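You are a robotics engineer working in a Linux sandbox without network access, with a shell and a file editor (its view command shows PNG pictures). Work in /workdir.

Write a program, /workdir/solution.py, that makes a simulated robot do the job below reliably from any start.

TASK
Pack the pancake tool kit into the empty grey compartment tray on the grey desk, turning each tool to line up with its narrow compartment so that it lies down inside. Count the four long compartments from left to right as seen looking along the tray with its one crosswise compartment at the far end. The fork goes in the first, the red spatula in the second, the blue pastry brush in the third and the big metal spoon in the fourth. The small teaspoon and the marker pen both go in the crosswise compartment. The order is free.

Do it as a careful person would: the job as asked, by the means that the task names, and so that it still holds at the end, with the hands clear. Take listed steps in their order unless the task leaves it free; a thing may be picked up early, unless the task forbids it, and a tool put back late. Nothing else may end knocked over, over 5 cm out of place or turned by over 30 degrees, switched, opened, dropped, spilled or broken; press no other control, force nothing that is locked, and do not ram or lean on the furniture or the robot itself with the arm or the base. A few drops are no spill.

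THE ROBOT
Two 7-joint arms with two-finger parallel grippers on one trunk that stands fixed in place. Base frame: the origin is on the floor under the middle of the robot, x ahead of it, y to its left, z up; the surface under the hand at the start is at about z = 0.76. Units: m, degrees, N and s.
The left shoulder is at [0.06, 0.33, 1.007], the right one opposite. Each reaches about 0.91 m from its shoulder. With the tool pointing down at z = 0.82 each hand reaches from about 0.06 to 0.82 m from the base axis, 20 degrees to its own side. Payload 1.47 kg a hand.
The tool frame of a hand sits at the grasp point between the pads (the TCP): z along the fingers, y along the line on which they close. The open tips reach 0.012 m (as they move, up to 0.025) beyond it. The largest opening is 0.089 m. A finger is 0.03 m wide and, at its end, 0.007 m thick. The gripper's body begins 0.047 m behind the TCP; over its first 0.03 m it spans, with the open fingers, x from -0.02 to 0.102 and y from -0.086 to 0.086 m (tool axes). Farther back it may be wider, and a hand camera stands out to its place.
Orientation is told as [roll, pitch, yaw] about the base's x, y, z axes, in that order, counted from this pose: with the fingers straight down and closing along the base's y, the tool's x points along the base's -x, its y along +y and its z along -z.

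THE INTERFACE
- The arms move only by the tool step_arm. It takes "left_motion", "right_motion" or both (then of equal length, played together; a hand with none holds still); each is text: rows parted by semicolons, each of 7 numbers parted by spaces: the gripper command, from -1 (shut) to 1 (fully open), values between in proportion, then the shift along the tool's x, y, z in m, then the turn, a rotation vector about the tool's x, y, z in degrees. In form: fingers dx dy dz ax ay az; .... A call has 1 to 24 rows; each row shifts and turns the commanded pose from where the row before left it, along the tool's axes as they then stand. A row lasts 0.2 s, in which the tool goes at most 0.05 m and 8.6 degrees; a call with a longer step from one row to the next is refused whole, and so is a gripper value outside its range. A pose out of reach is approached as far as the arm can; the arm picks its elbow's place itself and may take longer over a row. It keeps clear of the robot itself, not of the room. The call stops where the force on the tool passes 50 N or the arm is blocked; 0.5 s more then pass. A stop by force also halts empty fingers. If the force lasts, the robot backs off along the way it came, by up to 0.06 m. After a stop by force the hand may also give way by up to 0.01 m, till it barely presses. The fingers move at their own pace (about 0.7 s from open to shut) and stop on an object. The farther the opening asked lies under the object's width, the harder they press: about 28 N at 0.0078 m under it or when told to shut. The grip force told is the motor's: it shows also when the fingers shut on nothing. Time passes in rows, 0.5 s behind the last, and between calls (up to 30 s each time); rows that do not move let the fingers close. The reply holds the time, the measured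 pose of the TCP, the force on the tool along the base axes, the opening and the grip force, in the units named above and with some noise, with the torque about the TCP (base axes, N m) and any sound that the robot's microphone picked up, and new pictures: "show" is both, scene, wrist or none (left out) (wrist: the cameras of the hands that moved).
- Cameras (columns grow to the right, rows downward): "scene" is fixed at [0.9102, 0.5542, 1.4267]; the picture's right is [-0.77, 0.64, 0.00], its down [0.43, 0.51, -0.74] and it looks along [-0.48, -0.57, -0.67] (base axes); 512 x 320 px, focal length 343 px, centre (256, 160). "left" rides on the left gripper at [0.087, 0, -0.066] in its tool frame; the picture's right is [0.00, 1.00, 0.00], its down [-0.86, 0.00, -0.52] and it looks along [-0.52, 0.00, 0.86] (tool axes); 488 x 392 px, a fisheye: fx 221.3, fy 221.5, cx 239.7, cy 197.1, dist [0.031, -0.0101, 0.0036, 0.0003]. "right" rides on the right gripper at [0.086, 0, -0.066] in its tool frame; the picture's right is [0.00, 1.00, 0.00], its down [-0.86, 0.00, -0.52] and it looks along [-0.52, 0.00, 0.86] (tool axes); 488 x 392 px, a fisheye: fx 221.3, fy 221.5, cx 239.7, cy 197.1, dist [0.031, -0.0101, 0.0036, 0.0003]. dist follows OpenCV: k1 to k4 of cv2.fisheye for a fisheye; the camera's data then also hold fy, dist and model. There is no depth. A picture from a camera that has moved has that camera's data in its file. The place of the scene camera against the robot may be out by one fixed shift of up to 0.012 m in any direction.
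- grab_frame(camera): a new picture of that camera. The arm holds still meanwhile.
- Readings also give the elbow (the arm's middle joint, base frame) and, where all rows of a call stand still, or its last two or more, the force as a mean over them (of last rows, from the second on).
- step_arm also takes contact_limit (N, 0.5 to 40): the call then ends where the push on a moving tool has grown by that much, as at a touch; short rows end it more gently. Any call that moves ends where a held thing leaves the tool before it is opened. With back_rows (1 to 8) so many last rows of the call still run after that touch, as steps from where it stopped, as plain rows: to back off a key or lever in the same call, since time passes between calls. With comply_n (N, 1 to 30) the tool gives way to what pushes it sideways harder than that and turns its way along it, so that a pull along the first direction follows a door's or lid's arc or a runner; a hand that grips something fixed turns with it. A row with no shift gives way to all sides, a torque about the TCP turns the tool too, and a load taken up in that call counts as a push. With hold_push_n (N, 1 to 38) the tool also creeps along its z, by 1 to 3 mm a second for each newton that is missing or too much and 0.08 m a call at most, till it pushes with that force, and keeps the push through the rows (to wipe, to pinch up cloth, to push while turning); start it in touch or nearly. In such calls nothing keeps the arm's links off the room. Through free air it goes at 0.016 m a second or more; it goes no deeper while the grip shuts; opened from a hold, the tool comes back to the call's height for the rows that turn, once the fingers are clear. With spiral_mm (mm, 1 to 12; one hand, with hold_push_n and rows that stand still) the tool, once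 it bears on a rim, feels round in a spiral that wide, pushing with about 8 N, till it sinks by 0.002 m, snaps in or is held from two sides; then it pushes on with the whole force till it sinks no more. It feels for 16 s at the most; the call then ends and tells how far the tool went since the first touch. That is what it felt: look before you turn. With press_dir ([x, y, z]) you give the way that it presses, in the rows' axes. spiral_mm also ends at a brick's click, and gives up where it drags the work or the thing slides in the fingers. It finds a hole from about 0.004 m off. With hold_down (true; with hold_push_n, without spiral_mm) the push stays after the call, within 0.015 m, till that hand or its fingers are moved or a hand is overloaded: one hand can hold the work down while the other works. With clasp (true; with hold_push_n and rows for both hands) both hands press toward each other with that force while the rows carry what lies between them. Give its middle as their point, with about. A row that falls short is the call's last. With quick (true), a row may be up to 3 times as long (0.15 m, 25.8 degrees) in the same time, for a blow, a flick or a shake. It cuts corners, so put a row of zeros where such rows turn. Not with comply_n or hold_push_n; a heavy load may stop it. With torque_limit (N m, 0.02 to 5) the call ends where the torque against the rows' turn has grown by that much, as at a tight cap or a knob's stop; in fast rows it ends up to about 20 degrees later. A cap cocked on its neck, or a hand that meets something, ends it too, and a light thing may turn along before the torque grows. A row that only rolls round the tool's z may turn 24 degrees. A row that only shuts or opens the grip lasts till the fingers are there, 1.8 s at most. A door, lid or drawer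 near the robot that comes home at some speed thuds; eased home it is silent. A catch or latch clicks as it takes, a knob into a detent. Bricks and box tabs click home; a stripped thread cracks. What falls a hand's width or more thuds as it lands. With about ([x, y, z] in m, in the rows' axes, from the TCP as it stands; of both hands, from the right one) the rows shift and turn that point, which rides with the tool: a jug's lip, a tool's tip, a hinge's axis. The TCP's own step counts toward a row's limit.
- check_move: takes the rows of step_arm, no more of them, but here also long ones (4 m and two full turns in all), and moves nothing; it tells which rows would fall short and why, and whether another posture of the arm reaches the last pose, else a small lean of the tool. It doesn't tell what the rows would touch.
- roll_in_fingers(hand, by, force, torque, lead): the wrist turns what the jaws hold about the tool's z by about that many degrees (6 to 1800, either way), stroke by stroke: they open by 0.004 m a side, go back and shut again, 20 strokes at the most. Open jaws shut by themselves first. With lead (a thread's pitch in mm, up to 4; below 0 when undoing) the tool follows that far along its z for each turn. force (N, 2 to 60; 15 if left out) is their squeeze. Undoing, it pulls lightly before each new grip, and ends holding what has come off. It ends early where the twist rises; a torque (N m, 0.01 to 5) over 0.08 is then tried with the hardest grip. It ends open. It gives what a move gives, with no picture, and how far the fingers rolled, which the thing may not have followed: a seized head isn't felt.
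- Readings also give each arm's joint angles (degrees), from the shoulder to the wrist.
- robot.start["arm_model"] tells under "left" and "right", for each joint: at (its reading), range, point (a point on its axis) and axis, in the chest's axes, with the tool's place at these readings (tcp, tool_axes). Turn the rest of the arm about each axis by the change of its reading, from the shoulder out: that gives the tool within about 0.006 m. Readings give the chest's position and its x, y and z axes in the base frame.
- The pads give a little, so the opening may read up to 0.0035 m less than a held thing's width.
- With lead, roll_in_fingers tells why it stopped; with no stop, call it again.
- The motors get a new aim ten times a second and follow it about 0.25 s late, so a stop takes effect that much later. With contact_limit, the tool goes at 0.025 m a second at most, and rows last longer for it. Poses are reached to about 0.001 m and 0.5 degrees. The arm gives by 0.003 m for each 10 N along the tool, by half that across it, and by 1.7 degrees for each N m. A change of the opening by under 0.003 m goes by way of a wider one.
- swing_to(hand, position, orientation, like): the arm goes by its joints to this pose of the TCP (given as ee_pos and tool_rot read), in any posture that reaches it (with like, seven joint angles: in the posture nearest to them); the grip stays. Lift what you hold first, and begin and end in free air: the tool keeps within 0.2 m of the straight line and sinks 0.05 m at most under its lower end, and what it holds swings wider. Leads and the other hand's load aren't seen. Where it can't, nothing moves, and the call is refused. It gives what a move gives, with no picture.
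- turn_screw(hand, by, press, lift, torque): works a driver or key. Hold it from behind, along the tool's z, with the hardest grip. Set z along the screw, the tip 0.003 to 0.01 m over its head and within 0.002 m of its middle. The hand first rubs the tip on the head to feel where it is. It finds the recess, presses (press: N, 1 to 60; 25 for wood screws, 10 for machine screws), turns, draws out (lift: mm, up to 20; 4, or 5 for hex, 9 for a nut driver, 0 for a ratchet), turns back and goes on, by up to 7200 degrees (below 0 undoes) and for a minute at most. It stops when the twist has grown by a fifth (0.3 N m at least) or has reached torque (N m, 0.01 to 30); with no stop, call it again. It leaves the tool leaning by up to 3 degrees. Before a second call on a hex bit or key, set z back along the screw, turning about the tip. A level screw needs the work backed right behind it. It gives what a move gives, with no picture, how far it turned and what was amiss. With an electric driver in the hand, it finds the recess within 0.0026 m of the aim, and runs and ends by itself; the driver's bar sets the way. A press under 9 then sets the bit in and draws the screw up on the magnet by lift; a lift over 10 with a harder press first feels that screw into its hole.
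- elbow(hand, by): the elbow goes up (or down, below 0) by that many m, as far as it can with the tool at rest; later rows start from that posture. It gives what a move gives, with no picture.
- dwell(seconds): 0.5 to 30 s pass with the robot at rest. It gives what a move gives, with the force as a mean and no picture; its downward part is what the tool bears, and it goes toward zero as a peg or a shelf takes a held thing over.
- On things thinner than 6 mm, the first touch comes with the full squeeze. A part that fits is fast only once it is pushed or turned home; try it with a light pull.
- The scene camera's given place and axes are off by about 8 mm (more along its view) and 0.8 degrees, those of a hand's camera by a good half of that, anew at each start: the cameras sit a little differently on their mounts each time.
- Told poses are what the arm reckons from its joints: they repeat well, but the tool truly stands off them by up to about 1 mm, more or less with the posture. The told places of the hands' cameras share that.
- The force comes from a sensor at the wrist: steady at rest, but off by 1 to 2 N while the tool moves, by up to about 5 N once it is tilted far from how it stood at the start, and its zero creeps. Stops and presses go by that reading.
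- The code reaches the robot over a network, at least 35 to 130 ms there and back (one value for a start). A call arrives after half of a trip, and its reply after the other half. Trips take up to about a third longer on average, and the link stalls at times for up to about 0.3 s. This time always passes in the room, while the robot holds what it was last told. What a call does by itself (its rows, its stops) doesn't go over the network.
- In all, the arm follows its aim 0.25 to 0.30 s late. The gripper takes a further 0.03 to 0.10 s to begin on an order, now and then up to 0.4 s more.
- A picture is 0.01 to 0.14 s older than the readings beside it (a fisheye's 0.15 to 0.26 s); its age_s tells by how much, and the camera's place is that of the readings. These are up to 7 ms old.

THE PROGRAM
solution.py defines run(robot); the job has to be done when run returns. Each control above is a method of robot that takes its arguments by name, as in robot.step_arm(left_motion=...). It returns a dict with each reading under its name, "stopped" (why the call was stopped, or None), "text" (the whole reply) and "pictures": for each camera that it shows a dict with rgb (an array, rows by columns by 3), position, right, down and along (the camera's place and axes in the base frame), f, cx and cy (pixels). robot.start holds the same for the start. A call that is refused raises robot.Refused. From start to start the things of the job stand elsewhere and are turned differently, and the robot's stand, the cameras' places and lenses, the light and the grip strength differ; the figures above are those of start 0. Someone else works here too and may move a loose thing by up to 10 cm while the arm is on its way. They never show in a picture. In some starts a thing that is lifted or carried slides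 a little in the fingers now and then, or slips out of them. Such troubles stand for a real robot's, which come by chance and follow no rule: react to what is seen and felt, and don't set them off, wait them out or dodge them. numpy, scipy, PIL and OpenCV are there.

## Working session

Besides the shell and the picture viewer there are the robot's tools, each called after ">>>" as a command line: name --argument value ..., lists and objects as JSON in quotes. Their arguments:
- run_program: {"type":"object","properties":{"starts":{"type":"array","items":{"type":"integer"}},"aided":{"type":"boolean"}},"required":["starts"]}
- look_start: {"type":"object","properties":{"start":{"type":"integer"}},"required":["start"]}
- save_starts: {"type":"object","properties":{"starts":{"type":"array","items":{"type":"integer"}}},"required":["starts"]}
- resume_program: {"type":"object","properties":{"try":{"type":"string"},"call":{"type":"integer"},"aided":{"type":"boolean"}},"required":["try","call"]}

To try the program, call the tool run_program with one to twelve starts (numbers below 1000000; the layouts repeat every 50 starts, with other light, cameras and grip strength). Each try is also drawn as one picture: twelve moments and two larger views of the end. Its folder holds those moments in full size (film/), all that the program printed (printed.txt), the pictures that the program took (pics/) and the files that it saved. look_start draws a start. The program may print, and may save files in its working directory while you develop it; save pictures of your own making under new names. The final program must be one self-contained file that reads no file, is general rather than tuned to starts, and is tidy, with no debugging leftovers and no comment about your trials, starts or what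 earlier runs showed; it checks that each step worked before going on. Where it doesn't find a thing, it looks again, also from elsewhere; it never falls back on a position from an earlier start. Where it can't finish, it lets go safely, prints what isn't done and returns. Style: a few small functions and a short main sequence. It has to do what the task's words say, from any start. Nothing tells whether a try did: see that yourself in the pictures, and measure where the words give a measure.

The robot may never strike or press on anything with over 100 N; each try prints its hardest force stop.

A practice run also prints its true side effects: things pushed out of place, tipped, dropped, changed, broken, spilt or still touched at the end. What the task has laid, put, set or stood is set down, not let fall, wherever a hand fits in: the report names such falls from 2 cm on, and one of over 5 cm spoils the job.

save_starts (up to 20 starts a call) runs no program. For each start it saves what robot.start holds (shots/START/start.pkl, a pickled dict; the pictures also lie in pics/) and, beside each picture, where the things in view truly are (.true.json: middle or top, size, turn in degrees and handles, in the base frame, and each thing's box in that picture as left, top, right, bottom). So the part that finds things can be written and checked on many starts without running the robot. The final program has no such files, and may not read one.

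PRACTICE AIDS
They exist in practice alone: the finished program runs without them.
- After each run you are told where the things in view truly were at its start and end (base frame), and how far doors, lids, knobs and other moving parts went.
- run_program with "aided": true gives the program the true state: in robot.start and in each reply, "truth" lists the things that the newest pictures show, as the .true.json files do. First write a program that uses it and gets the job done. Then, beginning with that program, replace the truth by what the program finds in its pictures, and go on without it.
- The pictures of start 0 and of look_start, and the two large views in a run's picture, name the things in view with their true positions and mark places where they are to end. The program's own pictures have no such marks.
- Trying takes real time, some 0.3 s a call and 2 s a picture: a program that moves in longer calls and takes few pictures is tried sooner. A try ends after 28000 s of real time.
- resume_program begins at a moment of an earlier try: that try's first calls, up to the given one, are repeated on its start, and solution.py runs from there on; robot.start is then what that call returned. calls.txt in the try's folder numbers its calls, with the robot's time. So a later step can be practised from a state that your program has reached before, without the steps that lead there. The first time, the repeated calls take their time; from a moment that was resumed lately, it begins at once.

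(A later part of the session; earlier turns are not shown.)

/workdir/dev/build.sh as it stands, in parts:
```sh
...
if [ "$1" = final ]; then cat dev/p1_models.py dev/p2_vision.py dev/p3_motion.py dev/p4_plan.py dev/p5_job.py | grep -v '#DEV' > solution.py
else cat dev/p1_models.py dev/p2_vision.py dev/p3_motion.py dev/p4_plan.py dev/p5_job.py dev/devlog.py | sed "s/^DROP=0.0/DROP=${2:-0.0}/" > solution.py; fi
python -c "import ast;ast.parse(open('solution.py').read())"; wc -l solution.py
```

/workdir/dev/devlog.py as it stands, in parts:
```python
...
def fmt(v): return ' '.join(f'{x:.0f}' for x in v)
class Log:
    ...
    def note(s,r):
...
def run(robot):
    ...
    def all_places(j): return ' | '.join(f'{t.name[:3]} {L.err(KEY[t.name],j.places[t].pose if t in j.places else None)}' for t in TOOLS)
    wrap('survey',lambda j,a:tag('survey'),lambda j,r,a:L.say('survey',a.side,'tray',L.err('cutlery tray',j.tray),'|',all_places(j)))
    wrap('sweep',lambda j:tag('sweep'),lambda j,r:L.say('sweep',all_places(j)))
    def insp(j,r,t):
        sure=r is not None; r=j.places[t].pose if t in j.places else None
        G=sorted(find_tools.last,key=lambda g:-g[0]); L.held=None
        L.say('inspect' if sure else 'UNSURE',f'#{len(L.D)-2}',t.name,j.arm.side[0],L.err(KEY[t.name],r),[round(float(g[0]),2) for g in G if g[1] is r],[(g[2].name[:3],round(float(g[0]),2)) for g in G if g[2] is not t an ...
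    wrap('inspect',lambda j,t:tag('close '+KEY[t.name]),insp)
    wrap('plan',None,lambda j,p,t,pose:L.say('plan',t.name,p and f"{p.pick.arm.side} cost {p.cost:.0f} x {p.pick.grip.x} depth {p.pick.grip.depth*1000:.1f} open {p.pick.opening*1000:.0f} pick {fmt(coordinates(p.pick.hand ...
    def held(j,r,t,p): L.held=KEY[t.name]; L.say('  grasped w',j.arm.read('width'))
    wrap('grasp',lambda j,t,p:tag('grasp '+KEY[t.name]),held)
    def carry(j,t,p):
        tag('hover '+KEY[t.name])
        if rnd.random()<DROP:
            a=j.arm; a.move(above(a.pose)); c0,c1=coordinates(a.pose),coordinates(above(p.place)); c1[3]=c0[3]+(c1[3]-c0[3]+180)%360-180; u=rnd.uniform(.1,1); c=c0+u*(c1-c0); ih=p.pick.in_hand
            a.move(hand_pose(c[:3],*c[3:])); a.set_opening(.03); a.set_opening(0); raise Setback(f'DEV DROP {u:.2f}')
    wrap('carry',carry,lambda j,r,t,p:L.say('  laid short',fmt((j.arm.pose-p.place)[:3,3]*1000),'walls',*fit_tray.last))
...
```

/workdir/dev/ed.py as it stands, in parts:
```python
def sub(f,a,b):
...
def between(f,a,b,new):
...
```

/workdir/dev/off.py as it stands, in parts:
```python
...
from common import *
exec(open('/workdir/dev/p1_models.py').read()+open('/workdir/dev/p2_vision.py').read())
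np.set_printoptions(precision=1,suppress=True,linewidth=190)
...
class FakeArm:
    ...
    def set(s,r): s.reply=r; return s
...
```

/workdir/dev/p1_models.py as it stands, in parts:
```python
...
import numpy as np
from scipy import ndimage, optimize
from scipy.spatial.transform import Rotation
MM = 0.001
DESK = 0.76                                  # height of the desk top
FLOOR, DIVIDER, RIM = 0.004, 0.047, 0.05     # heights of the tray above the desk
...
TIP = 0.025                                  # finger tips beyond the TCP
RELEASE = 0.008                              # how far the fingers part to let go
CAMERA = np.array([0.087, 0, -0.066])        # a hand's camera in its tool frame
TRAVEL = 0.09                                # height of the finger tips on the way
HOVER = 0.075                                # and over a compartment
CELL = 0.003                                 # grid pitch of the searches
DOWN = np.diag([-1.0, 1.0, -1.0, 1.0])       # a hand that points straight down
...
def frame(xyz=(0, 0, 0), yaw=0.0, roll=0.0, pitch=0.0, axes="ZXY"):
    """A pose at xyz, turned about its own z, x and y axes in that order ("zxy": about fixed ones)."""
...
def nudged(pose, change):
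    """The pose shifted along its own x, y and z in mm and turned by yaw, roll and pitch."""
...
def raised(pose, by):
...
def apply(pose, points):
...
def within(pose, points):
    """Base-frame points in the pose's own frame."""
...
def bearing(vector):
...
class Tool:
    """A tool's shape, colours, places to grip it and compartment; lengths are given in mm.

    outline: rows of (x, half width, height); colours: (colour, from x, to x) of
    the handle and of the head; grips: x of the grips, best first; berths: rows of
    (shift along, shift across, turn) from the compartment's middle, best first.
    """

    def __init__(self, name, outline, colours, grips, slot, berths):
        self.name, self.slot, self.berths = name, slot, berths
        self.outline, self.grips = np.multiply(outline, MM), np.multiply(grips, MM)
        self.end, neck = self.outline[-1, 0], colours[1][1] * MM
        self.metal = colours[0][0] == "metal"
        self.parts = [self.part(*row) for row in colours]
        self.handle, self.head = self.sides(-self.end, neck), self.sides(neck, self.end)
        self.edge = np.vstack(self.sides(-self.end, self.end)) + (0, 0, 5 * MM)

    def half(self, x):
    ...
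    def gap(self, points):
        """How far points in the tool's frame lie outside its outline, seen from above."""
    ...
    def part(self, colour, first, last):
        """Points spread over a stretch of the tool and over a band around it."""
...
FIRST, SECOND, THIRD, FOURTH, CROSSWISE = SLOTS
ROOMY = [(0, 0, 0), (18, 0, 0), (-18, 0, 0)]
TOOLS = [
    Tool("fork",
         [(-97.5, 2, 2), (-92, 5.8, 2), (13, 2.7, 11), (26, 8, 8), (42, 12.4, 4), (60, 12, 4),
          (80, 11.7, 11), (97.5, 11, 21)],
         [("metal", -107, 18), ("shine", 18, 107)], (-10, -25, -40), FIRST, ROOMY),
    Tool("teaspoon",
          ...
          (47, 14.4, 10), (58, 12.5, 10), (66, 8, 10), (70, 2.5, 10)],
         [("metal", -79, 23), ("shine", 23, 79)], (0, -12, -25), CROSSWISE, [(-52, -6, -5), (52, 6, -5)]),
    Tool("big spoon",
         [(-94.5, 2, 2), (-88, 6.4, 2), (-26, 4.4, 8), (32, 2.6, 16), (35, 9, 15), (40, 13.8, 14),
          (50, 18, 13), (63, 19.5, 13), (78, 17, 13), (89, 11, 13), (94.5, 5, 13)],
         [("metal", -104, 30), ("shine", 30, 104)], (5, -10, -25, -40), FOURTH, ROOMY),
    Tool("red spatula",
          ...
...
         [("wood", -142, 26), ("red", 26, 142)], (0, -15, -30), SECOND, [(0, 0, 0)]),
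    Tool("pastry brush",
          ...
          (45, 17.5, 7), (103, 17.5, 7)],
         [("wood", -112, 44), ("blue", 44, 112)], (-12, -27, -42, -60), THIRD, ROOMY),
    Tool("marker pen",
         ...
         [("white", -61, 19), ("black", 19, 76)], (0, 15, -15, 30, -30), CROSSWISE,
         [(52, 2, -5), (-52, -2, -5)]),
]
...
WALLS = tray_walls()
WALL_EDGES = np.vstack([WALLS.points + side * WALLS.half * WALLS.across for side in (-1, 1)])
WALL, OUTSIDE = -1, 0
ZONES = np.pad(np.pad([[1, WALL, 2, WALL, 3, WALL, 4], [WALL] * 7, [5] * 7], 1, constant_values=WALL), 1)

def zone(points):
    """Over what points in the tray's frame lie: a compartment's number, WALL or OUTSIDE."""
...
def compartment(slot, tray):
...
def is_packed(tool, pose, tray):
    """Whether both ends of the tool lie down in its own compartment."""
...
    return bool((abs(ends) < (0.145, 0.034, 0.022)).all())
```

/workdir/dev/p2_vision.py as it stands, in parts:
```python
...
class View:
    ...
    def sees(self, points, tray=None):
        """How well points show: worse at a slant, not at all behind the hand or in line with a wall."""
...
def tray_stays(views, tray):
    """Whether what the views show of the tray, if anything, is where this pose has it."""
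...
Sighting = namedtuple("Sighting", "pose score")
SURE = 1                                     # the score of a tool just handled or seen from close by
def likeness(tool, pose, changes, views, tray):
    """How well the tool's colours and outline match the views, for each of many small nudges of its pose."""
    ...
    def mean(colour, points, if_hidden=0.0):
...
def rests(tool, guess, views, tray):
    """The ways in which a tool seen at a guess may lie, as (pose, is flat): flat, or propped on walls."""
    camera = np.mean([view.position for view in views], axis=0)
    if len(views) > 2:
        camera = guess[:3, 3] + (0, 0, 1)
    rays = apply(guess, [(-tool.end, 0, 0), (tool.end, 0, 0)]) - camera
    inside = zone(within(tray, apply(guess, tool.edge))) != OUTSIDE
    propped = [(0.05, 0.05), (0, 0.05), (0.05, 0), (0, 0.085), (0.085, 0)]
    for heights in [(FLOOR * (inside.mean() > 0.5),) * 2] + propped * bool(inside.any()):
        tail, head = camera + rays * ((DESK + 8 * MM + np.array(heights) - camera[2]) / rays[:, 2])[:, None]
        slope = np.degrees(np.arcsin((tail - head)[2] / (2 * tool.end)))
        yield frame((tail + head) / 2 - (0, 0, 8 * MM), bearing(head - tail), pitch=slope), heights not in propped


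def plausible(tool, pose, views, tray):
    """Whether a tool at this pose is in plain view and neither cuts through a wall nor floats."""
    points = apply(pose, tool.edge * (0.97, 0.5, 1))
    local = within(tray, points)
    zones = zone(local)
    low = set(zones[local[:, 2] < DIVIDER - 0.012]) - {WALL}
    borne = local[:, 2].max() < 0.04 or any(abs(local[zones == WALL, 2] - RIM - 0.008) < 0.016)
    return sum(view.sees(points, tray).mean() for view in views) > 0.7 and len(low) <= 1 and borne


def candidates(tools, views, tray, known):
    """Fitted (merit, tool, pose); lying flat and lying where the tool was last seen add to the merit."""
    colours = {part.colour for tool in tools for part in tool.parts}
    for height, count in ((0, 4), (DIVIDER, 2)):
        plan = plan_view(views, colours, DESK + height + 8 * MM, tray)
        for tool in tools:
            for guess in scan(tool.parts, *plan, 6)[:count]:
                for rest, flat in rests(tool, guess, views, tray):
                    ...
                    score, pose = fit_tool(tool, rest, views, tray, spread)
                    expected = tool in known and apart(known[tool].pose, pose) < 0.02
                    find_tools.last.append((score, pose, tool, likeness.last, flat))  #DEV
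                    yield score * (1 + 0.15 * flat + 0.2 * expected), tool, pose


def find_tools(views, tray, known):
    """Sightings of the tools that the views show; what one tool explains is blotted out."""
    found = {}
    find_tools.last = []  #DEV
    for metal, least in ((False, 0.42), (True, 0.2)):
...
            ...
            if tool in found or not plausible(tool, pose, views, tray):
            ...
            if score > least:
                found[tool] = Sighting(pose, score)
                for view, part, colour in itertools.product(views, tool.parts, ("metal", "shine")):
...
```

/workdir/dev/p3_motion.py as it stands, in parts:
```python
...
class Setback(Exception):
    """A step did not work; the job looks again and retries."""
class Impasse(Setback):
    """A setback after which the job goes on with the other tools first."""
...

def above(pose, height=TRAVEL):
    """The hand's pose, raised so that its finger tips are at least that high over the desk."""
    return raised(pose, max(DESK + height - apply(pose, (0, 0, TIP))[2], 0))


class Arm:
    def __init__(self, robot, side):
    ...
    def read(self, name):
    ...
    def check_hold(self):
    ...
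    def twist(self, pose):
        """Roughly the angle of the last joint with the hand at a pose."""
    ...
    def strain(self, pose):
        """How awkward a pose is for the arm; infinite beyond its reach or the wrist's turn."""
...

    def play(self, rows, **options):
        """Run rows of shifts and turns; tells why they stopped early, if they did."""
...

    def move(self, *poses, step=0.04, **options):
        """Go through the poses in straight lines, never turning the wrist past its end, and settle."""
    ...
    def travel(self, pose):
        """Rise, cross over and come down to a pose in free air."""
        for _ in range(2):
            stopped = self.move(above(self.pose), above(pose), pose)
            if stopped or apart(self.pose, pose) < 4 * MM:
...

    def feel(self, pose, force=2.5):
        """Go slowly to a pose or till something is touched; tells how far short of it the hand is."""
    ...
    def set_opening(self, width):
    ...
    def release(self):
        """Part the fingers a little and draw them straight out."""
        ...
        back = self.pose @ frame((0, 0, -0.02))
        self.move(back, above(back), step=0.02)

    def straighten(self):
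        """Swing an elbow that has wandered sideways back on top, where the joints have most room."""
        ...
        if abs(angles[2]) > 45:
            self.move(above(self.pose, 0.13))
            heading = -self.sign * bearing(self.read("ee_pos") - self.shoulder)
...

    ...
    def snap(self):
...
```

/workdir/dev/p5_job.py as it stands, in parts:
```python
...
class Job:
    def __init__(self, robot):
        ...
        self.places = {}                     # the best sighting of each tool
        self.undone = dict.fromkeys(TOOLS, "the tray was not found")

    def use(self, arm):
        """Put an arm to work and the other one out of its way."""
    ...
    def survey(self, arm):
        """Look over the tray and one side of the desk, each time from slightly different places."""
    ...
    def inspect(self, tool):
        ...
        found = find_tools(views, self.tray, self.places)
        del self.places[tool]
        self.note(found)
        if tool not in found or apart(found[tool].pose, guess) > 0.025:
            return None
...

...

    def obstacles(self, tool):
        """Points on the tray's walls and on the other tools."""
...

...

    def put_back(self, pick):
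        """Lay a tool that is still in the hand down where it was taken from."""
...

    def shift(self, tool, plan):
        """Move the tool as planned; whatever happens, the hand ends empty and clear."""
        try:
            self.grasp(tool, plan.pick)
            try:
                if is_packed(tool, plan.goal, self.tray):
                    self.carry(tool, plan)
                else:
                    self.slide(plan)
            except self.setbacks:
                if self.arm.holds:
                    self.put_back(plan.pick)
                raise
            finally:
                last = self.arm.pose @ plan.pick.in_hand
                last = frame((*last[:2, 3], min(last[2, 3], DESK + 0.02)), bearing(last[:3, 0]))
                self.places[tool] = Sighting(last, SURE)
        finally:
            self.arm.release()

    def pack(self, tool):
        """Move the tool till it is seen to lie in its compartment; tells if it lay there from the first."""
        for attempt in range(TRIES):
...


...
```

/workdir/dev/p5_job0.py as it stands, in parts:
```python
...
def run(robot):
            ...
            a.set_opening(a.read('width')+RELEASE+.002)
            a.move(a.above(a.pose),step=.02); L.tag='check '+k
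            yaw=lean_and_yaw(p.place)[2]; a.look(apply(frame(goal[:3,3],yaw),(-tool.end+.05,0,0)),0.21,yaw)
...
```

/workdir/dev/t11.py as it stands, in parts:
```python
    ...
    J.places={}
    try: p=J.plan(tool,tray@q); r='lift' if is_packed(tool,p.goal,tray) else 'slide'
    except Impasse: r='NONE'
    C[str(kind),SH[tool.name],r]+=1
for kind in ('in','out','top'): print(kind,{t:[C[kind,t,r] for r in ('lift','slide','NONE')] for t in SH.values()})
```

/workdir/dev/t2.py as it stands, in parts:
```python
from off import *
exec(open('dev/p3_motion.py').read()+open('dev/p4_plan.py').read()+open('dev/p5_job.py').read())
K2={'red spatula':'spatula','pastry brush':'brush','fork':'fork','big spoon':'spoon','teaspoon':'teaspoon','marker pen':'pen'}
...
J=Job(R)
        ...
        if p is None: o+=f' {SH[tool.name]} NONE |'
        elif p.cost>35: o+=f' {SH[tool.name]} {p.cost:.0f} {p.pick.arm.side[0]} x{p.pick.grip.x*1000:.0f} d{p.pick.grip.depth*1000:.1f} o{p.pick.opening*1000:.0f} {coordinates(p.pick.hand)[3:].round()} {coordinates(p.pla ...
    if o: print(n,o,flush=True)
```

```bash
cd /workdir/dev; rm -rf ../dev_bak2; mkdir ../dev_bak2; cp p[1-5]_*.py devlog.py ../dev_bak2; cat > p4_plan.py <<'E'
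# ------------------------------------------------------------------ planning

Grip = namedtuple("Grip", "x turn pitch depth")
Pick = namedtuple("Pick", "cost arm grip opening hand in_hand firm")
Plan = namedtuple("Plan", "cost action pick place")
ROLLS = (0, -5, 5, -10, 10, -15, 15, -21, 21, -27, 27)
PITCHES = range(-36, 37, 6)
FIRM = 3.3 * MM                              # how far past a tool's middle the tips reach in a firm hold


def cheapest(plans):
    return min(plans, key=lambda plan: plan.cost, default=None)


def clearance(hand, opening, obstacles):
    """Roughly the least distance from the hand to obstacle points; below zero if they meet."""
    x, y, z = within(hand, obstacles).T
    back = TIP - z
    thickness = np.interp(back, (0.008, 0.01, 0.039, 0.053, 0.063), (0.007, 0.013, 0.013, 0.027, 0.05))
    fingers = np.max([-back, abs(x) - 0.015, abs(y) - opening / 2 - thickness], axis=0)
    body = np.max([0.068 - back, abs(x - 0.038) - 0.066, abs(y) - 0.065], axis=0)
    housing = np.max([0.09 - back, abs(x - 0.025) - 0.085, abs(y) - 0.065], axis=0)
    return np.min([fingers, body, housing], initial=1)


def gripping(tool, pose, grip, roll):
    """The hand's pose on a tool, rolled by some degrees about the tool's axis."""
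    return (pose @ frame((grip.x, 0, tool.height(grip.x)), grip.turn, roll, grip.pitch)
            @ DOWN @ frame((0, 0, grip.depth - TIP)))


def picks(tool, pose, arms, walls, others):
    """All the ways to get the fingers round a tool's handle, as deep as the floor allows."""
    floor = min(pose[2, 3], DESK + FLOOR) + 1 * MM
    for (rank, x), turn, pitch, roll in itertools.product(enumerate(tool.grips), (180, 0), PITCHES, ROLLS):
        level = gripping(tool, pose, Grip(x, turn, pitch, 0), roll)
        lean, height = abs(level[2, :3]), apply(level, (0, 0, TIP))[2] - floor
        for play in (8 * MM, 5 * MM, 3 * MM):
            opening = 2 * (tool.half([x - 0.015, x + 0.015]).max() + play)
            depth = min((height - lean[:2] @ (0.015, opening / 2 + 0.007)) / lean[2], 0.012)
            overlap = depth + 0.009 * abs(np.sin(np.radians(pitch)))
            hand = level @ frame((0, 0, depth))
            room = clearance(hand, opening, walls) if overlap > -1.5 * MM else 0
            if room < 1 * MM:
                continue
            risks = (8 * MM - play, 5 * MM - room, 5 * MM - clearance(hand, opening, others), 5 * MM - overlap)
            cost = (3 * rank + 4 * (turn == 0) + 0.5 * abs(pitch) + 1.5 * abs(roll)
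                    + np.maximum(risks, 0) @ (3000, 4000, 4000, 3000))
            for arm in arms:
                if arm.strain(hand) < np.inf:
                    yield Pick(cost + arm.strain(hand), arm, Grip(x, turn, pitch, depth), opening, hand,
                               in_hand=np.linalg.inv(hand) @ pose, firm=overlap > FIRM)


def berths(tool, tray, others):
    """Poses for a tool in its compartment, either way round, each with a cost for crowding."""
    for (rank, (along, across, turn)), flip in itertools.product(enumerate(tool.berths), (0, 180)):
        goal = nudged(compartment(tool.slot, tray), (along, across, 0, turn + flip))
        crowding = np.sum(tool.gap(within(goal, others)) < 1 * MM)
        bowl_inward = tool.metal and tool.slot is CROSSWISE and (along > 0) == (flip > 0)
        yield 0.5 * rank + 15 * np.sqrt(crowding) + 40 * bowl_inward, goal


def lift_plan(tool, options, tray, others):
    """The cheapest firm pick together with a way to lay the tool in its compartment, or None."""
    goals, walls = list(berths(tool, tray, others)), apply(tray, WALL_FACES)
    best = Plan(np.inf, None, None, None)
    for pick in filter(lambda option: option.firm, options):
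        parted = 2 * tool.half(pick.grip.x) + RELEASE
        for (penalty, goal), roll in itertools.product(goals, ROLLS[:7]):
            cost = pick.cost + penalty + 1.5 * abs(roll)
            if cost < best.cost:
                place = gripping(tool, goal, pick.grip, roll)
                cost += pick.arm.strain(place) + 0.01 * abs(pick.arm.twist(place) - pick.arm.twist(pick.hand))
                if cost < best.cost and clearance(place, parted, walls) > 0:
                    best = Plan(cost, "lift", pick, place)
    return best if best.pick else None


def slide_plan(tool, pose, options, obstacles):
    """A way to pinch a tool that is awkward to lift and slide it nearer and more in line with the arm."""
    plans, shifts = [], np.linspace(-0.06, 0.06, 7)
    for pick, x, y, turn in itertools.product(options[:8], shifts, shifts, range(-40, 41, 20)):
        pivot = apply(pose, (pick.grip.x, 0, 0))
        moves = [frame(pivot + (part * x, part * y, 0), part * turn) @ frame(-pivot) for part in (0.3, 0.6, 1)]
        if np.hypot(x, y) > 0.01 and all(tool.gap(within(move @ pose, obstacles)).min() > 3 * MM
                                         and clearance(move @ pick.hand, pick.opening, obstacles) > 0
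                                         and pick.arm.strain(move @ pick.hand) < np.inf for move in moves):
            goal = moves[-1] @ pose
            outward = (goal[:3, 3] - pick.arm.shoulder)[:2]
            room = min(tool.gap(within(goal, obstacles)).min(), 0.04)
            awkward = max(np.linalg.norm(outward) - 0.15 * abs(outward @ goal[:2, 0]), 0.55) - room
            plans.append(Plan(pick.cost + 500 * awkward + 50 * np.hypot(x, y), "slide", pick, moves[-1] @ pick.hand))
    return cheapest(plans)


def drag_plan(tool, pose, arms, walls):
    """A way to press the shut finger tips on a tool and draw it sideways, away from the walls."""
    plans = []
    for arm, x, turn, pitch, roll in itertools.product(arms, tool.grips, (180, 0), PITCHES[::2], ROLLS):
        grip = Grip(x, turn, pitch, 0)
        hand = gripping(tool, pose, grip, roll)
        if arm.strain(hand) < np.inf and clearance(hand, 0, walls) > -2 * MM:
            pick = Pick(0, arm, grip, 0, hand, np.linalg.inv(hand) @ pose, False)
            for side in (-0.02, 0.02):
                halfway, place = (frame(part * side * pose[:3, 1]) @ hand for part in (0.5, 1))
                room = min(clearance(halfway, 0, walls), clearance(place, 0, walls), 0.02)
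                plans.append(Plan(abs(roll) + abs(pitch) + arm.strain(place) - 2000 * room, "drag", pick, place))
    return cheapest(plans)


E
python - <<'E'
from ed import *
f='p1_models.py'
sub(f,'''WALL_EDGES = np.vstack([WALLS.points + side * WALLS.half * WALLS.across for side in (-1, 1)])
''','''WALL_EDGES = np.vstack([WALLS.points + side * WALLS.half * WALLS.across for side in (-1, 1)])
WALL_FACES = np.vstack([WALL_EDGES, np.clip(WALL_EDGES, (-0.136, -0.171, 0), (0.136, 0.171, 0.012))])
''')
sub(f,"HOVER = 0.075                                # and over a compartment\n","DROOP = 25                                   # degrees that a carried tool may tip in the fingers\n")
sub(f,"(0.145, 0.034, 0.022)","(0.145, 0.034, 0.024)")
sub(f,'''    (shift along, shift across, turn) from the compartment's middle, best first.
''','''    (shift along, shift across, turn) from the compartment's middle, best first;
    least: the likeness from which on a picture is taken to show the tool.
''')
sub(f,'''slot, berths):
        self.name, self.slot, self.berths = name, slot, berths''','''slot, berths, least):
        self.name, self.slot, self.berths, self.least = name, slot, berths, least''')
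sub(f,"FIRST, ROOMY)","FIRST, ROOMY, 0.2)")
sub(f,"FOURTH, ROOMY)","FOURTH, ROOMY, 0.2)")
sub(f,"THIRD, ROOMY)","THIRD, ROOMY, 0.28)")
sub(f,"SECOND, [(0, 0, 0)])","SECOND, [(0, 0, 0)], 0.28)")
sub(f,"CROSSWISE, [(-52, -6, -5), (52, 6, -5)])","CROSSWISE,\n         [(-52, -6, -5), (52, 6, -5)], 0.2)")
sub(f,"(-52, -2, -5)])","(-52, -2, -5)], 0.36)")
f='p2_vision.py'
sub(f,'''    propped = [(0.05, 0.05), (0, 0.05), (0.05, 0), (0, 0.085), (0.085, 0)]
    for heights in [(FLOOR * (inside.mean() > 0.5),) * 2] + propped * bool(inside.any()):''','''    propped = [(0.05, 0.05), (0, 0.05), (0.05, 0), (0, 0.085), (0.085, 0)] if inside.any() else [(0.01, 0.01)]
    for heights in [(FLOOR * (inside.mean() > 0.5),) * 2] + propped:''')
sub(f,"flat, or propped on walls.","flat, or propped up.")
between(f,'def plausible(','def candidates','''def plausible(tool, pose, tray):
    """Whether a tool at this pose neither cuts through a wall or the floor nor floats."""
    points = within(tray, apply(pose, tool.edge * (0.97, 0.5, 1)))
    zones, heights = zone(points), points[:, 2]
    cuts = len(set(zones[heights < DIVIDER - 0.012]) - {WALL}) > 1 or heights.min() < -8 * MM
    ends = within(tray, apply(pose, tool.edge))
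    borne = heights.max() < 0.045 or spatial.distance.cdist(ends, WALL_EDGES).min() < 0.02
    return borne and not cuts


def prior(tool, pose, known):
    """How much it speaks for a pose that the tool was last seen there, or elsewhere."""
    if tool not in known:
        return 1
    return 1.25 if np.linalg.norm((known[tool].pose - pose)[:2, 3]) < 0.025 else 0.85


''')
sub(f,'''"""Fitted (merit, tool, pose); lying flat and lying where the tool was last seen add to the merit."""''','''"""Fitted (merit, tool, pose); lying flat and where the tool is expected add to the merit."""''')
between(f,'''                    expected = tool in known''','def find_tools','''                    find_tools.last.append((score, pose, tool, likeness.last, flat))  #DEV
                    if score > tool.least:
                        credit = 1.15 if flat else 1
                        yield score * credit * prior(tool, pose, known) * plausibility(tool, pose, tray), tool, pose


''')
sub(f,'def plausible(tool, pose, tray):\n    """Whether a tool at this pose neither cuts through a wall or the floor nor floats."""','def plausibility(tool, pose, tray):\n    """1, or less if a tool at this pose would float or cut through a wall or the floor."""')
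sub(f,'return borne and not cuts','return 1 if borne and not cuts else 0.65')
between(f,'    for metal, least in','                found[tool] = Sighting','''    for metal in (False, True):
        group = [tool for tool in TOOLS if tool.metal == metal]
        for _, tool, pose in sorted(candidates(group, views, tray, known), key=lambda fit: -fit[0]):
            if tool in found or sum(view.sees(apply(pose, tool.edge), tray).mean() for view in views) < 0.7:
                continue
            score = likeness(tool, pose, np.zeros((1, 6)), views, tray)[0] * plausibility(tool, pose, tray)
            if score > tool.least:
''')
sub('p1_models.py','import ndimage, optimize','import ndimage, optimize, spatial')
f='p3_motion.py'
sub(f,'''def above(pose, height=TRAVEL):
    """The hand's pose, raised so that its finger tips are at least that high over the desk."""
    return raised(pose, max(DESK + height - apply(pose, (0, 0, TIP))[2], 0))


''','')
sub(f,'''    def play(self, rows''','''    def above(self, pose, height=TRAVEL):
        """The pose raised till the finger tips are that high and a held tool clears the tray even if it droops."""
        tips = apply(pose, (0, 0, TIP))
        lift = max(DESK + height - tips[2], 0)
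        for points in self.load:
            points = apply(pose, points)
            lowest = points[:, 2] - np.linalg.norm(points - tips, axis=1) * np.sin(np.radians(DROOP))
            lift = max(lift, DESK + RIM + 0.012 - lowest.min())
        return raised(pose, lift)

    def play(self, rows''')
sub(f,'self.move(above(self.pose), above(pose), pose)','self.move(self.above(self.pose), self.above(pose), pose)')
sub(f,'back, above(back)','back, self.above(back)')
sub(f,'self.move(above(self.pose, 0.13))','self.move(self.above(self.pose, 0.15))')
sub('p1_models.py','TRAVEL = 0.09 ','TRAVEL = 0.1  ')
f='p5_job.py'
sub(f,'''        self.undone = dict''','''        self.misses = 0                      # grasps that have failed in a row
        self.undone = dict''')
sub(f,'''        del self.places[tool]
        self.note(found)
''','''        del self.places[tool]
        self.places = {**found, **self.places}
''')
between(f,'    def obstacles(','    def put_back','''    def others(self, tool):
        """Points on the other tools."""
        return np.reshape([apply(seen.pose, other.edge) for other, seen in self.places.items()
                           if other is not tool], (-1, 3))

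    def plan(self, tool, pose):
        """How to bring the tool into its compartment, or failing that to a handier place."""
        for other, seen in self.places.items():
            points = within(compartment(tool.slot, self.tray), apply(seen.pose, other.edge))
            if other.slot != tool.slot and seen.score == SURE and (abs(points) < (0.12, 0.025, 1)).all(1).any():
                raise Impasse(f"the {other.name} is in its way")
        walls, others, plan = apply(self.tray, WALL_FACES), self.others(tool), None
        if self.misses < 2:
            options = sorted(picks(tool, pose, self.arms, walls, others), key=lambda pick: pick.cost)
            plan = (lift_plan(tool, options, self.tray, others)
                    or slide_plan(tool, pose, options, np.vstack([walls, others])))
        if plan is None:
            plan, self.misses = drag_plan(tool, pose, self.arms, walls), 0
        if plan is None:
            raise Impasse("the fingers cannot get at it")
        return plan

    def approach(self, pick):
        arm = self.use(pick.arm)
        arm.straighten()
        arm.opening = pick.opening
        arm.travel(pick.hand @ frame((0, 0, -0.06)))

    def grasp(self, tool, pick):
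        """Lower the fingers round the handle, close them and check by their opening that they hold it."""
        arm, width = self.arm, 2 * tool.half(pick.grip.x)
        self.misses += 1
        if arm.feel(pick.hand) > max(pick.grip.depth - 1 * MM, 4 * MM):
            raise Setback("the fingers met something on the way down")
        arm.set_opening(0 if pick.firm else max(width - 5 * MM, 0))
        if not arm.holds or abs(arm.read("width") - width) > 7 * MM:
            arm.set_opening(pick.opening)
            raise Setback("the fingers did not close on its handle")
        self.misses = 0
        arm.load = [apply(pick.in_hand, part.inside * (1.03, 1.3, 1)) for part in tool.parts]

    def carry(self, tool, plan):
        """Lift the tool, see that its compartment is still there, and lay it down inside."""
        arm = self.arm
        arm.move(raised(arm.pose, 0.02), step=0.01)
        for _ in range(3):
            arm.check_hold()
            arm.travel(arm.above(plan.place))
            if tray_stays([arm.snap()], self.tray):
                return self.lay(plan.place)
            self.survey(arm)
            plan = lift_plan(tool, [plan.pick], self.tray, self.others(tool))
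            if plan is None:
                break
        raise Setback("the tray is not where it was")

    def lay(self, place):
        """Lower the tool to the compartment's floor; if an end catches on a wall, try a little farther along."""
        arm = self.arm
        for along in (0, 4, -4, 9, -9):
            goal = raised(nudged(place, (along, 0, 0)), -1 * MM)
            if along:
                arm.travel(arm.above(goal))
            down = arm.feel(goal) < 7 * MM or arm.holds and arm.feel(goal) < 0.016
            arm.check_hold()
            if down:
                return
        raise Setback("it does not go down into its compartment")

    def slide(self, place):
        """Draw the pinched tool along the desk."""
        arm = self.arm
        arm.move(raised(arm.pose, 2 * MM), raised(place, 2 * MM), step=5 * MM, contact_limit=4)

    def drag(self, start, end):
        """Set the finger tips lightly on the tool and draw it along."""
        arm = self.arm
        arm.feel(start)
        arm.feel(frame((end - start)[:3, 3]) @ raised(arm.pose, -1 * MM), force=6)

''')
between(f,'    def shift(','    def pack','''    def shift(self, tool, plan):
        """Move the tool as planned; whatever happens, the hand ends empty and clear."""
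        pick = plan.pick
        self.approach(pick)
        try:
            if plan.action == "drag":
                return self.drag(pick.hand, plan.place)
            self.grasp(tool, pick)
            if plan.action == "slide":
                return self.slide(plan.place)
            return self.carry(tool, plan)
        except self.setbacks:
            if self.arm.holds:
                self.put_back(pick)
            raise
        finally:
            if self.arm.load:
                last = self.arm.pose @ pick.in_hand
                self.places[tool] = Sighting(frame((*last[:2, 3], DESK), bearing(last[:3, 0])), SURE)
            self.arm.release()

''')
f='devlog.py'
sub(f,'''{'' if is_packed(t,p.goal,j.tray) else 'SLIDE '+fmt((p.goal-pose)[:2,3]*1000)}''','''{'' if p.action=='lift' else p.action.upper()+' '+fmt((p.place-p.pick.hand)[:2,3]*1000)}''')
sub(f,'above(a.pose)','a.above(a.pose)'); sub(f,'above(p.place)','a.above(p.place)')
sub('t2.py','''{"" if is_packed(tool,p.goal,J.tray) else ("SLIDE",(p.goal-pose)[:2,3]*1000)}''','''{"" if p.action=="lift" else (p.action,(p.place-p.pick.hand)[:2,3]*1000)}''')
sub('t11.py',"r='lift' if is_packed(tool,p.goal,tray) else 'slide'","r=p.action")
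sub('t11.py',"('lift','slide','NONE')","('lift','slide','drag','NONE')")
E
export OMP_NUM_THREADS=1; python t11.py 1 200 > /tmp/a.txt & (python mock.py 0 35; cd ..; python dev/t2.py $(seq 0 49)); wait; cat /tmp/a.txt
```

```text
0 115 6 0.6454
pastry brush: it slipped out of the fingers
35 156 6 0.6394
2  pen 38 l x0 d-0.1 o33 [-162.    3.  -24.] [175.  -2. -24.]  0.6s|
3  spoon 35 r x5 d3.0 o24 [167.  -9. -35.] [-90.  36.  -0.]  0.5s|
5  pen 67 l x-15 d3.3 o23 [ 70.  -5. -14.] [175.   0.   0.]  0.5s|
9  spoon 80 r x5 d1.5 o18 [-106.    3.  -29.] [-90.  12.   0.]  0.5s| pen 44 l x0 d2.4 o33 [70. -9. -7.] [175.  -1.  -6.]  0.5s|
11  pen 36 l x0 d4.0 o33 [ 88.  -0. -10.] [175.   0.   0.]  1.1s|
20  spoon 64 r x5 d4.6 o18 [110.  10. -25.] [-90.   0.   0.]  0.9s| pen 55 l x0 d3.3 o23 [ 76.  -4. -15.] [175.   0.   0.]  1.1s|
22  spoon 36 r x5 d5.1 o24 [-103.    9.  -12.] [-90.  12.   0.]  0.8s|
31  spoon 45 r x5 d2.1 o24 [115. -10. -21.] [-90.  18.   0.]  0.5s| pen 59 l x0 d3.3 o23 [ 67.  -6. -14.] [175.   0.   0.]  0.7s|
35  pen 393 l x0 d-1.5 o27 [-100.   -5.  -27.] [-138.  -21.  -18.] ('slide', array([-55.8,  67. ])) 3.3s|
38  pen 392 l x-30 d-4.5 o33 [ 74. -27.  -8.] [115. -16. -24.] ('slide', array([-27.8,  54.5])) 1.6s|
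40  spoon 36 r x5 d3.9 o24 [-105.   22.  -11.] [-90.  24.   0.]  0.8s|
44  spoon 49 r x5 d0.7 o24 [136. -14. -28.] [-90.  30.   0.]  0.5s|
46  spoon 56 r x5 d1.7 o24 [-102.    7.  -23.] [-90.  12.   0.]  0.5s|
in {'spat': [8, 0, 0, 0], 'brush': [11, 2, 0, 0], 'fork': [11, 0, 1, 0], 'spoon': [11, 0, 0, 0], 'tea': [8, 0, 0, 0], 'pen': [3, 0, 0, 0]}
out {'spat': [11, 2, 0, 0], 'brush': [7, 4, 0, 0], 'fork': [7, 2, 0, 0], 'spoon': [15, 0, 0, 0], 'tea': [11, 0, 0, 0], 'pen': [14, 1, 0, 0]}
top {'spat': [9, 0, 7, 0], 'brush': [0, 0, 8, 0], 'fork': [5, 0, 2, 0], 'spoon': [14, 0, 2, 0], 'tea': [7, 0, 7, 0], 'pen': [0, 0, 10, 0]}
```

```bash
cd /workdir/dev; ls; cat build.sh; wc -l p*.py; cat p1_models.py
```

```text
build.sh
cal0.py
cal1.py
cal2.py
common.py
devlog.py
e0.py
ed.py
feat0.py
lay.py
mock.py
motion0.py
off.py
p1_models.py
p2_vision.py
p3_motion.py
p4_plan.py
p5_grip.py
p5_job.py
p5_job0.py
p5_job1.py
reach.py
shape0.py
shape1.py
show.py
stats.py
t1.py
t10.py
t11.py
t2.py
t3.py
t4.py
t5.py
t5b.py
t6.py
t7.py
t8.py
t9.py
vis0.py
x1.py
#!/bin/bash
# usage: build.sh final | build.sh dev [drop probability]
cd /workdir
if [ "$1" = final ]; then cat dev/p1_models.py dev/p2_vision.py dev/p3_motion.py dev/p4_plan.py dev/p5_job.py | grep -v '#DEV' > solution.py
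else cat dev/p1_models.py dev/p2_vision.py dev/p3_motion.py dev/p4_plan.py dev/p5_job.py dev/devlog.py | sed "s/^DROP=0.0/DROP=${2:-0.0}/" > solution.py; fi
python -c "import ast;ast.parse(open('solution.py').read())"; wc -l solution.py
  190 p1_models.py
  318 p2_vision.py
  172 p3_motion.py
  111 p4_plan.py
   47 p5_grip.py
  235 p5_job.py
   75 p5_job0.py
  197 p5_job1.py
 1345 total
"""Pack the six pancake tools into their compartments of the cutlery tray.

Poses are 4x4 matrices in the base frame. A tool's frame lies on the surface
under its middle, with x running from the handle to the head. The tray's frame
lies on the desk, with y pointing at the crosswise compartment.
"""
import itertools
from collections import namedtuple
from contextlib import suppress
from functools import partial

import cv2
import numpy as np
from scipy import ndimage, optimize, spatial
from scipy.spatial.transform import Rotation

MM = 0.001
DESK = 0.76                                  # height of the desk top
FLOOR, DIVIDER, RIM = 0.004, 0.047, 0.05     # heights of the tray above the desk
OPEN = 0.089                                 # widest opening of the fingers
TIP = 0.025                                  # finger tips beyond the TCP
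RELEASE = 0.008                              # how far the fingers part to let go
CAMERA = np.array([0.087, 0, -0.066])        # a hand's camera in its tool frame
TRAVEL = 0.1                                 # height of the finger tips on the way
DROOP = 25                                   # degrees that a carried tool may tip in the fingers
CELL = 0.003                                 # grid pitch of the searches
DOWN = np.diag([-1.0, 1.0, -1.0, 1.0])       # a hand that points straight down
RANDOM = np.random.default_rng(0)


# ------------------------------------------------------------------ geometry

def frame(xyz=(0, 0, 0), yaw=0.0, roll=0.0, pitch=0.0, axes="ZXY"):
    """A pose at xyz, turned about its own z, x and y axes in that order ("zxy": about fixed ones)."""
    pose = np.eye(4)
    pose[:3, :3] = Rotation.from_euler(axes, [yaw, roll, pitch], degrees=True).as_matrix()
    pose[:3, 3] = xyz
    return pose


def nudged(pose, change):
    """The pose shifted along its own x, y and z in mm and turned by yaw, roll and pitch."""
    return pose @ frame(np.multiply(change[:3], MM), *change[3:])


def raised(pose, by):
    return frame((0, 0, by)) @ pose


def apply(pose, points):
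    return np.asarray(points) @ pose[:3, :3].T + pose[:3, 3]


def within(pose, points):
    """Base-frame points in the pose's own frame."""
    return (np.asarray(points) - pose[:3, 3]) @ pose[:3, :3]


def apart(pose, other):
    """How far two poses differ: their distance, plus their turn as seen 0.1 m out."""
    return np.linalg.norm((pose - other) * (0.07, 0.07, 0.07, 1))


def bearing(vector):
    return np.degrees(np.arctan2(vector[1], vector[0]))


def ramp(value, zero, one):
    return np.clip((value - zero) / (one - zero), 0, 1)


# ---------------------------------------------------------------- the things

Part = namedtuple("Part", "colour inside around")
Slot = namedtuple("Slot", "x y yaw")         # middle of a compartment in the tray
Walls = namedtuple("Walls", "points across half")


class Tool:
    """A tool's shape, colours, places to grip it and compartment; lengths are given in mm.

    outline: rows of (x, half width, height); colours: (colour, from x, to x) of
    the handle and of the head; grips: x of the grips, best first; berths: rows of
    (shift along, shift across, turn) from the compartment's middle, best first;
    least: the likeness from which on a picture is taken to show the tool.
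    """

    def __init__(self, name, outline, colours, grips, slot, berths, least):
        self.name, self.slot, self.berths, self.least = name, slot, berths, least
        self.outline, self.grips = np.multiply(outline, MM), np.multiply(grips, MM)
        self.end, neck = self.outline[-1, 0], colours[1][1] * MM
        self.metal = colours[0][0] == "metal"
        self.parts = [self.part(*row) for row in colours]
        self.handle, self.head = self.sides(-self.end, neck), self.sides(neck, self.end)
        self.edge = np.vstack(self.sides(-self.end, self.end)) + (0, 0, 5 * MM)

    def half(self, x):
        return np.interp(x, self.outline[:, 0], self.outline[:, 1])

    def height(self, x):
        return np.interp(x, self.outline[:, 0], self.outline[:, 2])

    def gap(self, points):
        """How far points in the tool's frame lie outside its outline, seen from above."""
        x, y = points.T[:2]
        return np.hypot(np.maximum(abs(y) - self.half(x), 0), np.maximum(abs(x) - self.end, 0))

    def sides(self, first, last):
        """Points along both sides of a stretch of the tool, closer together where it tapers."""
        x = np.linspace(first, last, 500)
        length = np.cumsum(np.hypot(np.gradient(x), 3 * np.gradient(self.half(x))))
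        x = np.interp(np.linspace(0, length[-1], 48), length, x)
        return np.array([np.c_[x, side * self.half(x), self.height(x)] for side in (-1, 1)])

    def part(self, colour, first, last):
        """Points spread over a stretch of the tool and over a band around it."""
        x = np.arange(first, last, 0.11) * MM
        points = np.c_[x, (np.arange(len(x)) * 0.618034 % 1 - 0.5) * 0.075, self.height(x)]
        gap = self.gap(points)
        near, far = (1 * MM, 9 * MM) if self.metal else (0, 6 * MM)
        return Part(colour, points[gap <= near], points[(gap > near) & (gap < far)])


SLOTS = [Slot(x, -0.033, 90) for x in (-0.102, -0.034, 0.034, 0.102)] + [Slot(0, 0.138, 0)]
FIRST, SECOND, THIRD, FOURTH, CROSSWISE = SLOTS
ROOMY = [(0, 0, 0), (18, 0, 0), (-18, 0, 0)]
TOOLS = [
    Tool("fork",
         [(-97.5, 2, 2), (-92, 5.8, 2), (13, 2.7, 11), (26, 8, 8), (42, 12.4, 4), (60, 12, 4),
          (80, 11.7, 11), (97.5, 11, 21)],
         [("metal", -107, 18), ("shine", 18, 107)], (-10, -25, -40), FIRST, ROOMY, 0.2),
    Tool("teaspoon",
         [(-70, 2, 2), (-65, 4.8, 2), (-20, 3.6, 7), (24, 2.3, 12), (30, 9.5, 11), (38, 13.3, 10),
          (47, 14.4, 10), (58, 12.5, 10), (66, 8, 10), (70, 2.5, 10)],
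         [("metal", -79, 23), ("shine", 23, 79)], (0, -12, -25), CROSSWISE,
         [(-52, -6, -5), (52, 6, -5)], 0.2),
    Tool("big spoon",
         [(-94.5, 2, 2), (-88, 6.4, 2), (-26, 4.4, 8), (32, 2.6, 16), (35, 9, 15), (40, 13.8, 14),
          (50, 18, 13), (63, 19.5, 13), (78, 17, 13), (89, 11, 13), (94.5, 5, 13)],
         [("metal", -104, 30), ("shine", 30, 104)], (5, -10, -25, -40), FOURTH, ROOMY, 0.2),
    Tool("red spatula",
         [(-133, 3, 8), (-130, 7.5, 8), (-124, 9, 8), (26, 7.3, 8), (27, 12, 10), (55, 25.5, 9),
          (126, 27, 7.5), (131, 20, 7.5), (133, 6, 7.5)],
         [("wood", -142, 26), ("red", 26, 142)], (0, -15, -30), SECOND, [(0, 0, 0)], 0.28),
    Tool("pastry brush",
         [(-103, 3, 7), (-100, 6.5, 7), (-94, 8.3, 7), (-40, 7.4, 7), (0, 8.3, 7), (43, 12.3, 7),
          (45, 17.5, 7), (103, 17.5, 7)],
         [("wood", -112, 44), ("blue", 44, 112)], (-12, -27, -42, -60), THIRD, ROOMY, 0.28),
    Tool("marker pen",
         [(-67.5, 7.5, 9), (-60, 8.5, 9), (19, 8.5, 9), (20, 9, 9), (63, 8.5, 9), (67.5, 6, 9)],
         [("white", -61, 19), ("black", 19, 76)], (0, 15, -15, 30, -30), CROSSWISE,
         [(52, 2, -5), (-52, -2, -5)], 0.36),
]


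def tray_walls():
    """Points along the tops of the tray's walls, with the way across each and its half width."""
    lines = [((x, -0.168), (x, 0.103), DIVIDER, 1 * MM) for x in (-0.068, 0, 0.068)]
    lines += [((-0.134, 0.105), (0.134, 0.105), DIVIDER, 1 * MM)]
    lines += [((x, -0.172), (x, 0.172), RIM, 4 * MM) for x in (-0.1414, 0.1414)]
    lines += [((-0.137, y), (0.137, y), RIM, 4 * MM) for y in (-0.1767, 0.1767)]
    rows = np.array([(x, y, height, a[0] == b[0], a[1] == b[1], 0, half)
                     for a, b, height, half in lines for x, y in np.linspace(a, b, 50)])
    return Walls(rows[:, :3], rows[:, 3:6], rows[:, 6:])


WALLS = tray_walls()
WALL_EDGES = np.vstack([WALLS.points + side * WALLS.half * WALLS.across for side in (-1, 1)])
WALL_FACES = np.vstack([WALL_EDGES, np.clip(WALL_EDGES, (-0.136, -0.171, 0), (0.136, 0.171, 0.012))])
WALL, OUTSIDE = -1, 0
ZONES = np.pad(np.pad([[1, WALL, 2, WALL, 3, WALL, 4], [WALL] * 7, [5] * 7], 1, constant_values=WALL), 1)


def zone(points):
    """Over what points in the tray's frame lie: a compartment's number, WALL or OUTSIDE."""
    columns = (-0.147, -0.135, -0.071, -0.065, -0.003, 0.003, 0.065, 0.071, 0.135, 0.147)
    rows = (-0.182, -0.170, 0.102, 0.108, 0.170, 0.182)
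    return ZONES[np.searchsorted(rows, points[..., 1]), np.searchsorted(columns, points[..., 0])]


def compartment(slot, tray):
    return tray @ frame((slot.x, slot.y, FLOOR), slot.yaw)


def is_packed(tool, pose, tray):
    """Whether both ends of the tool lie down in its own compartment."""
    ends = within(compartment(tool.slot, tray), apply(pose, [(-tool.end, 0, 0), (tool.end, 0, 0)]))
    return bool((abs(ends) < (0.145, 0.034, 0.024)).all())
```

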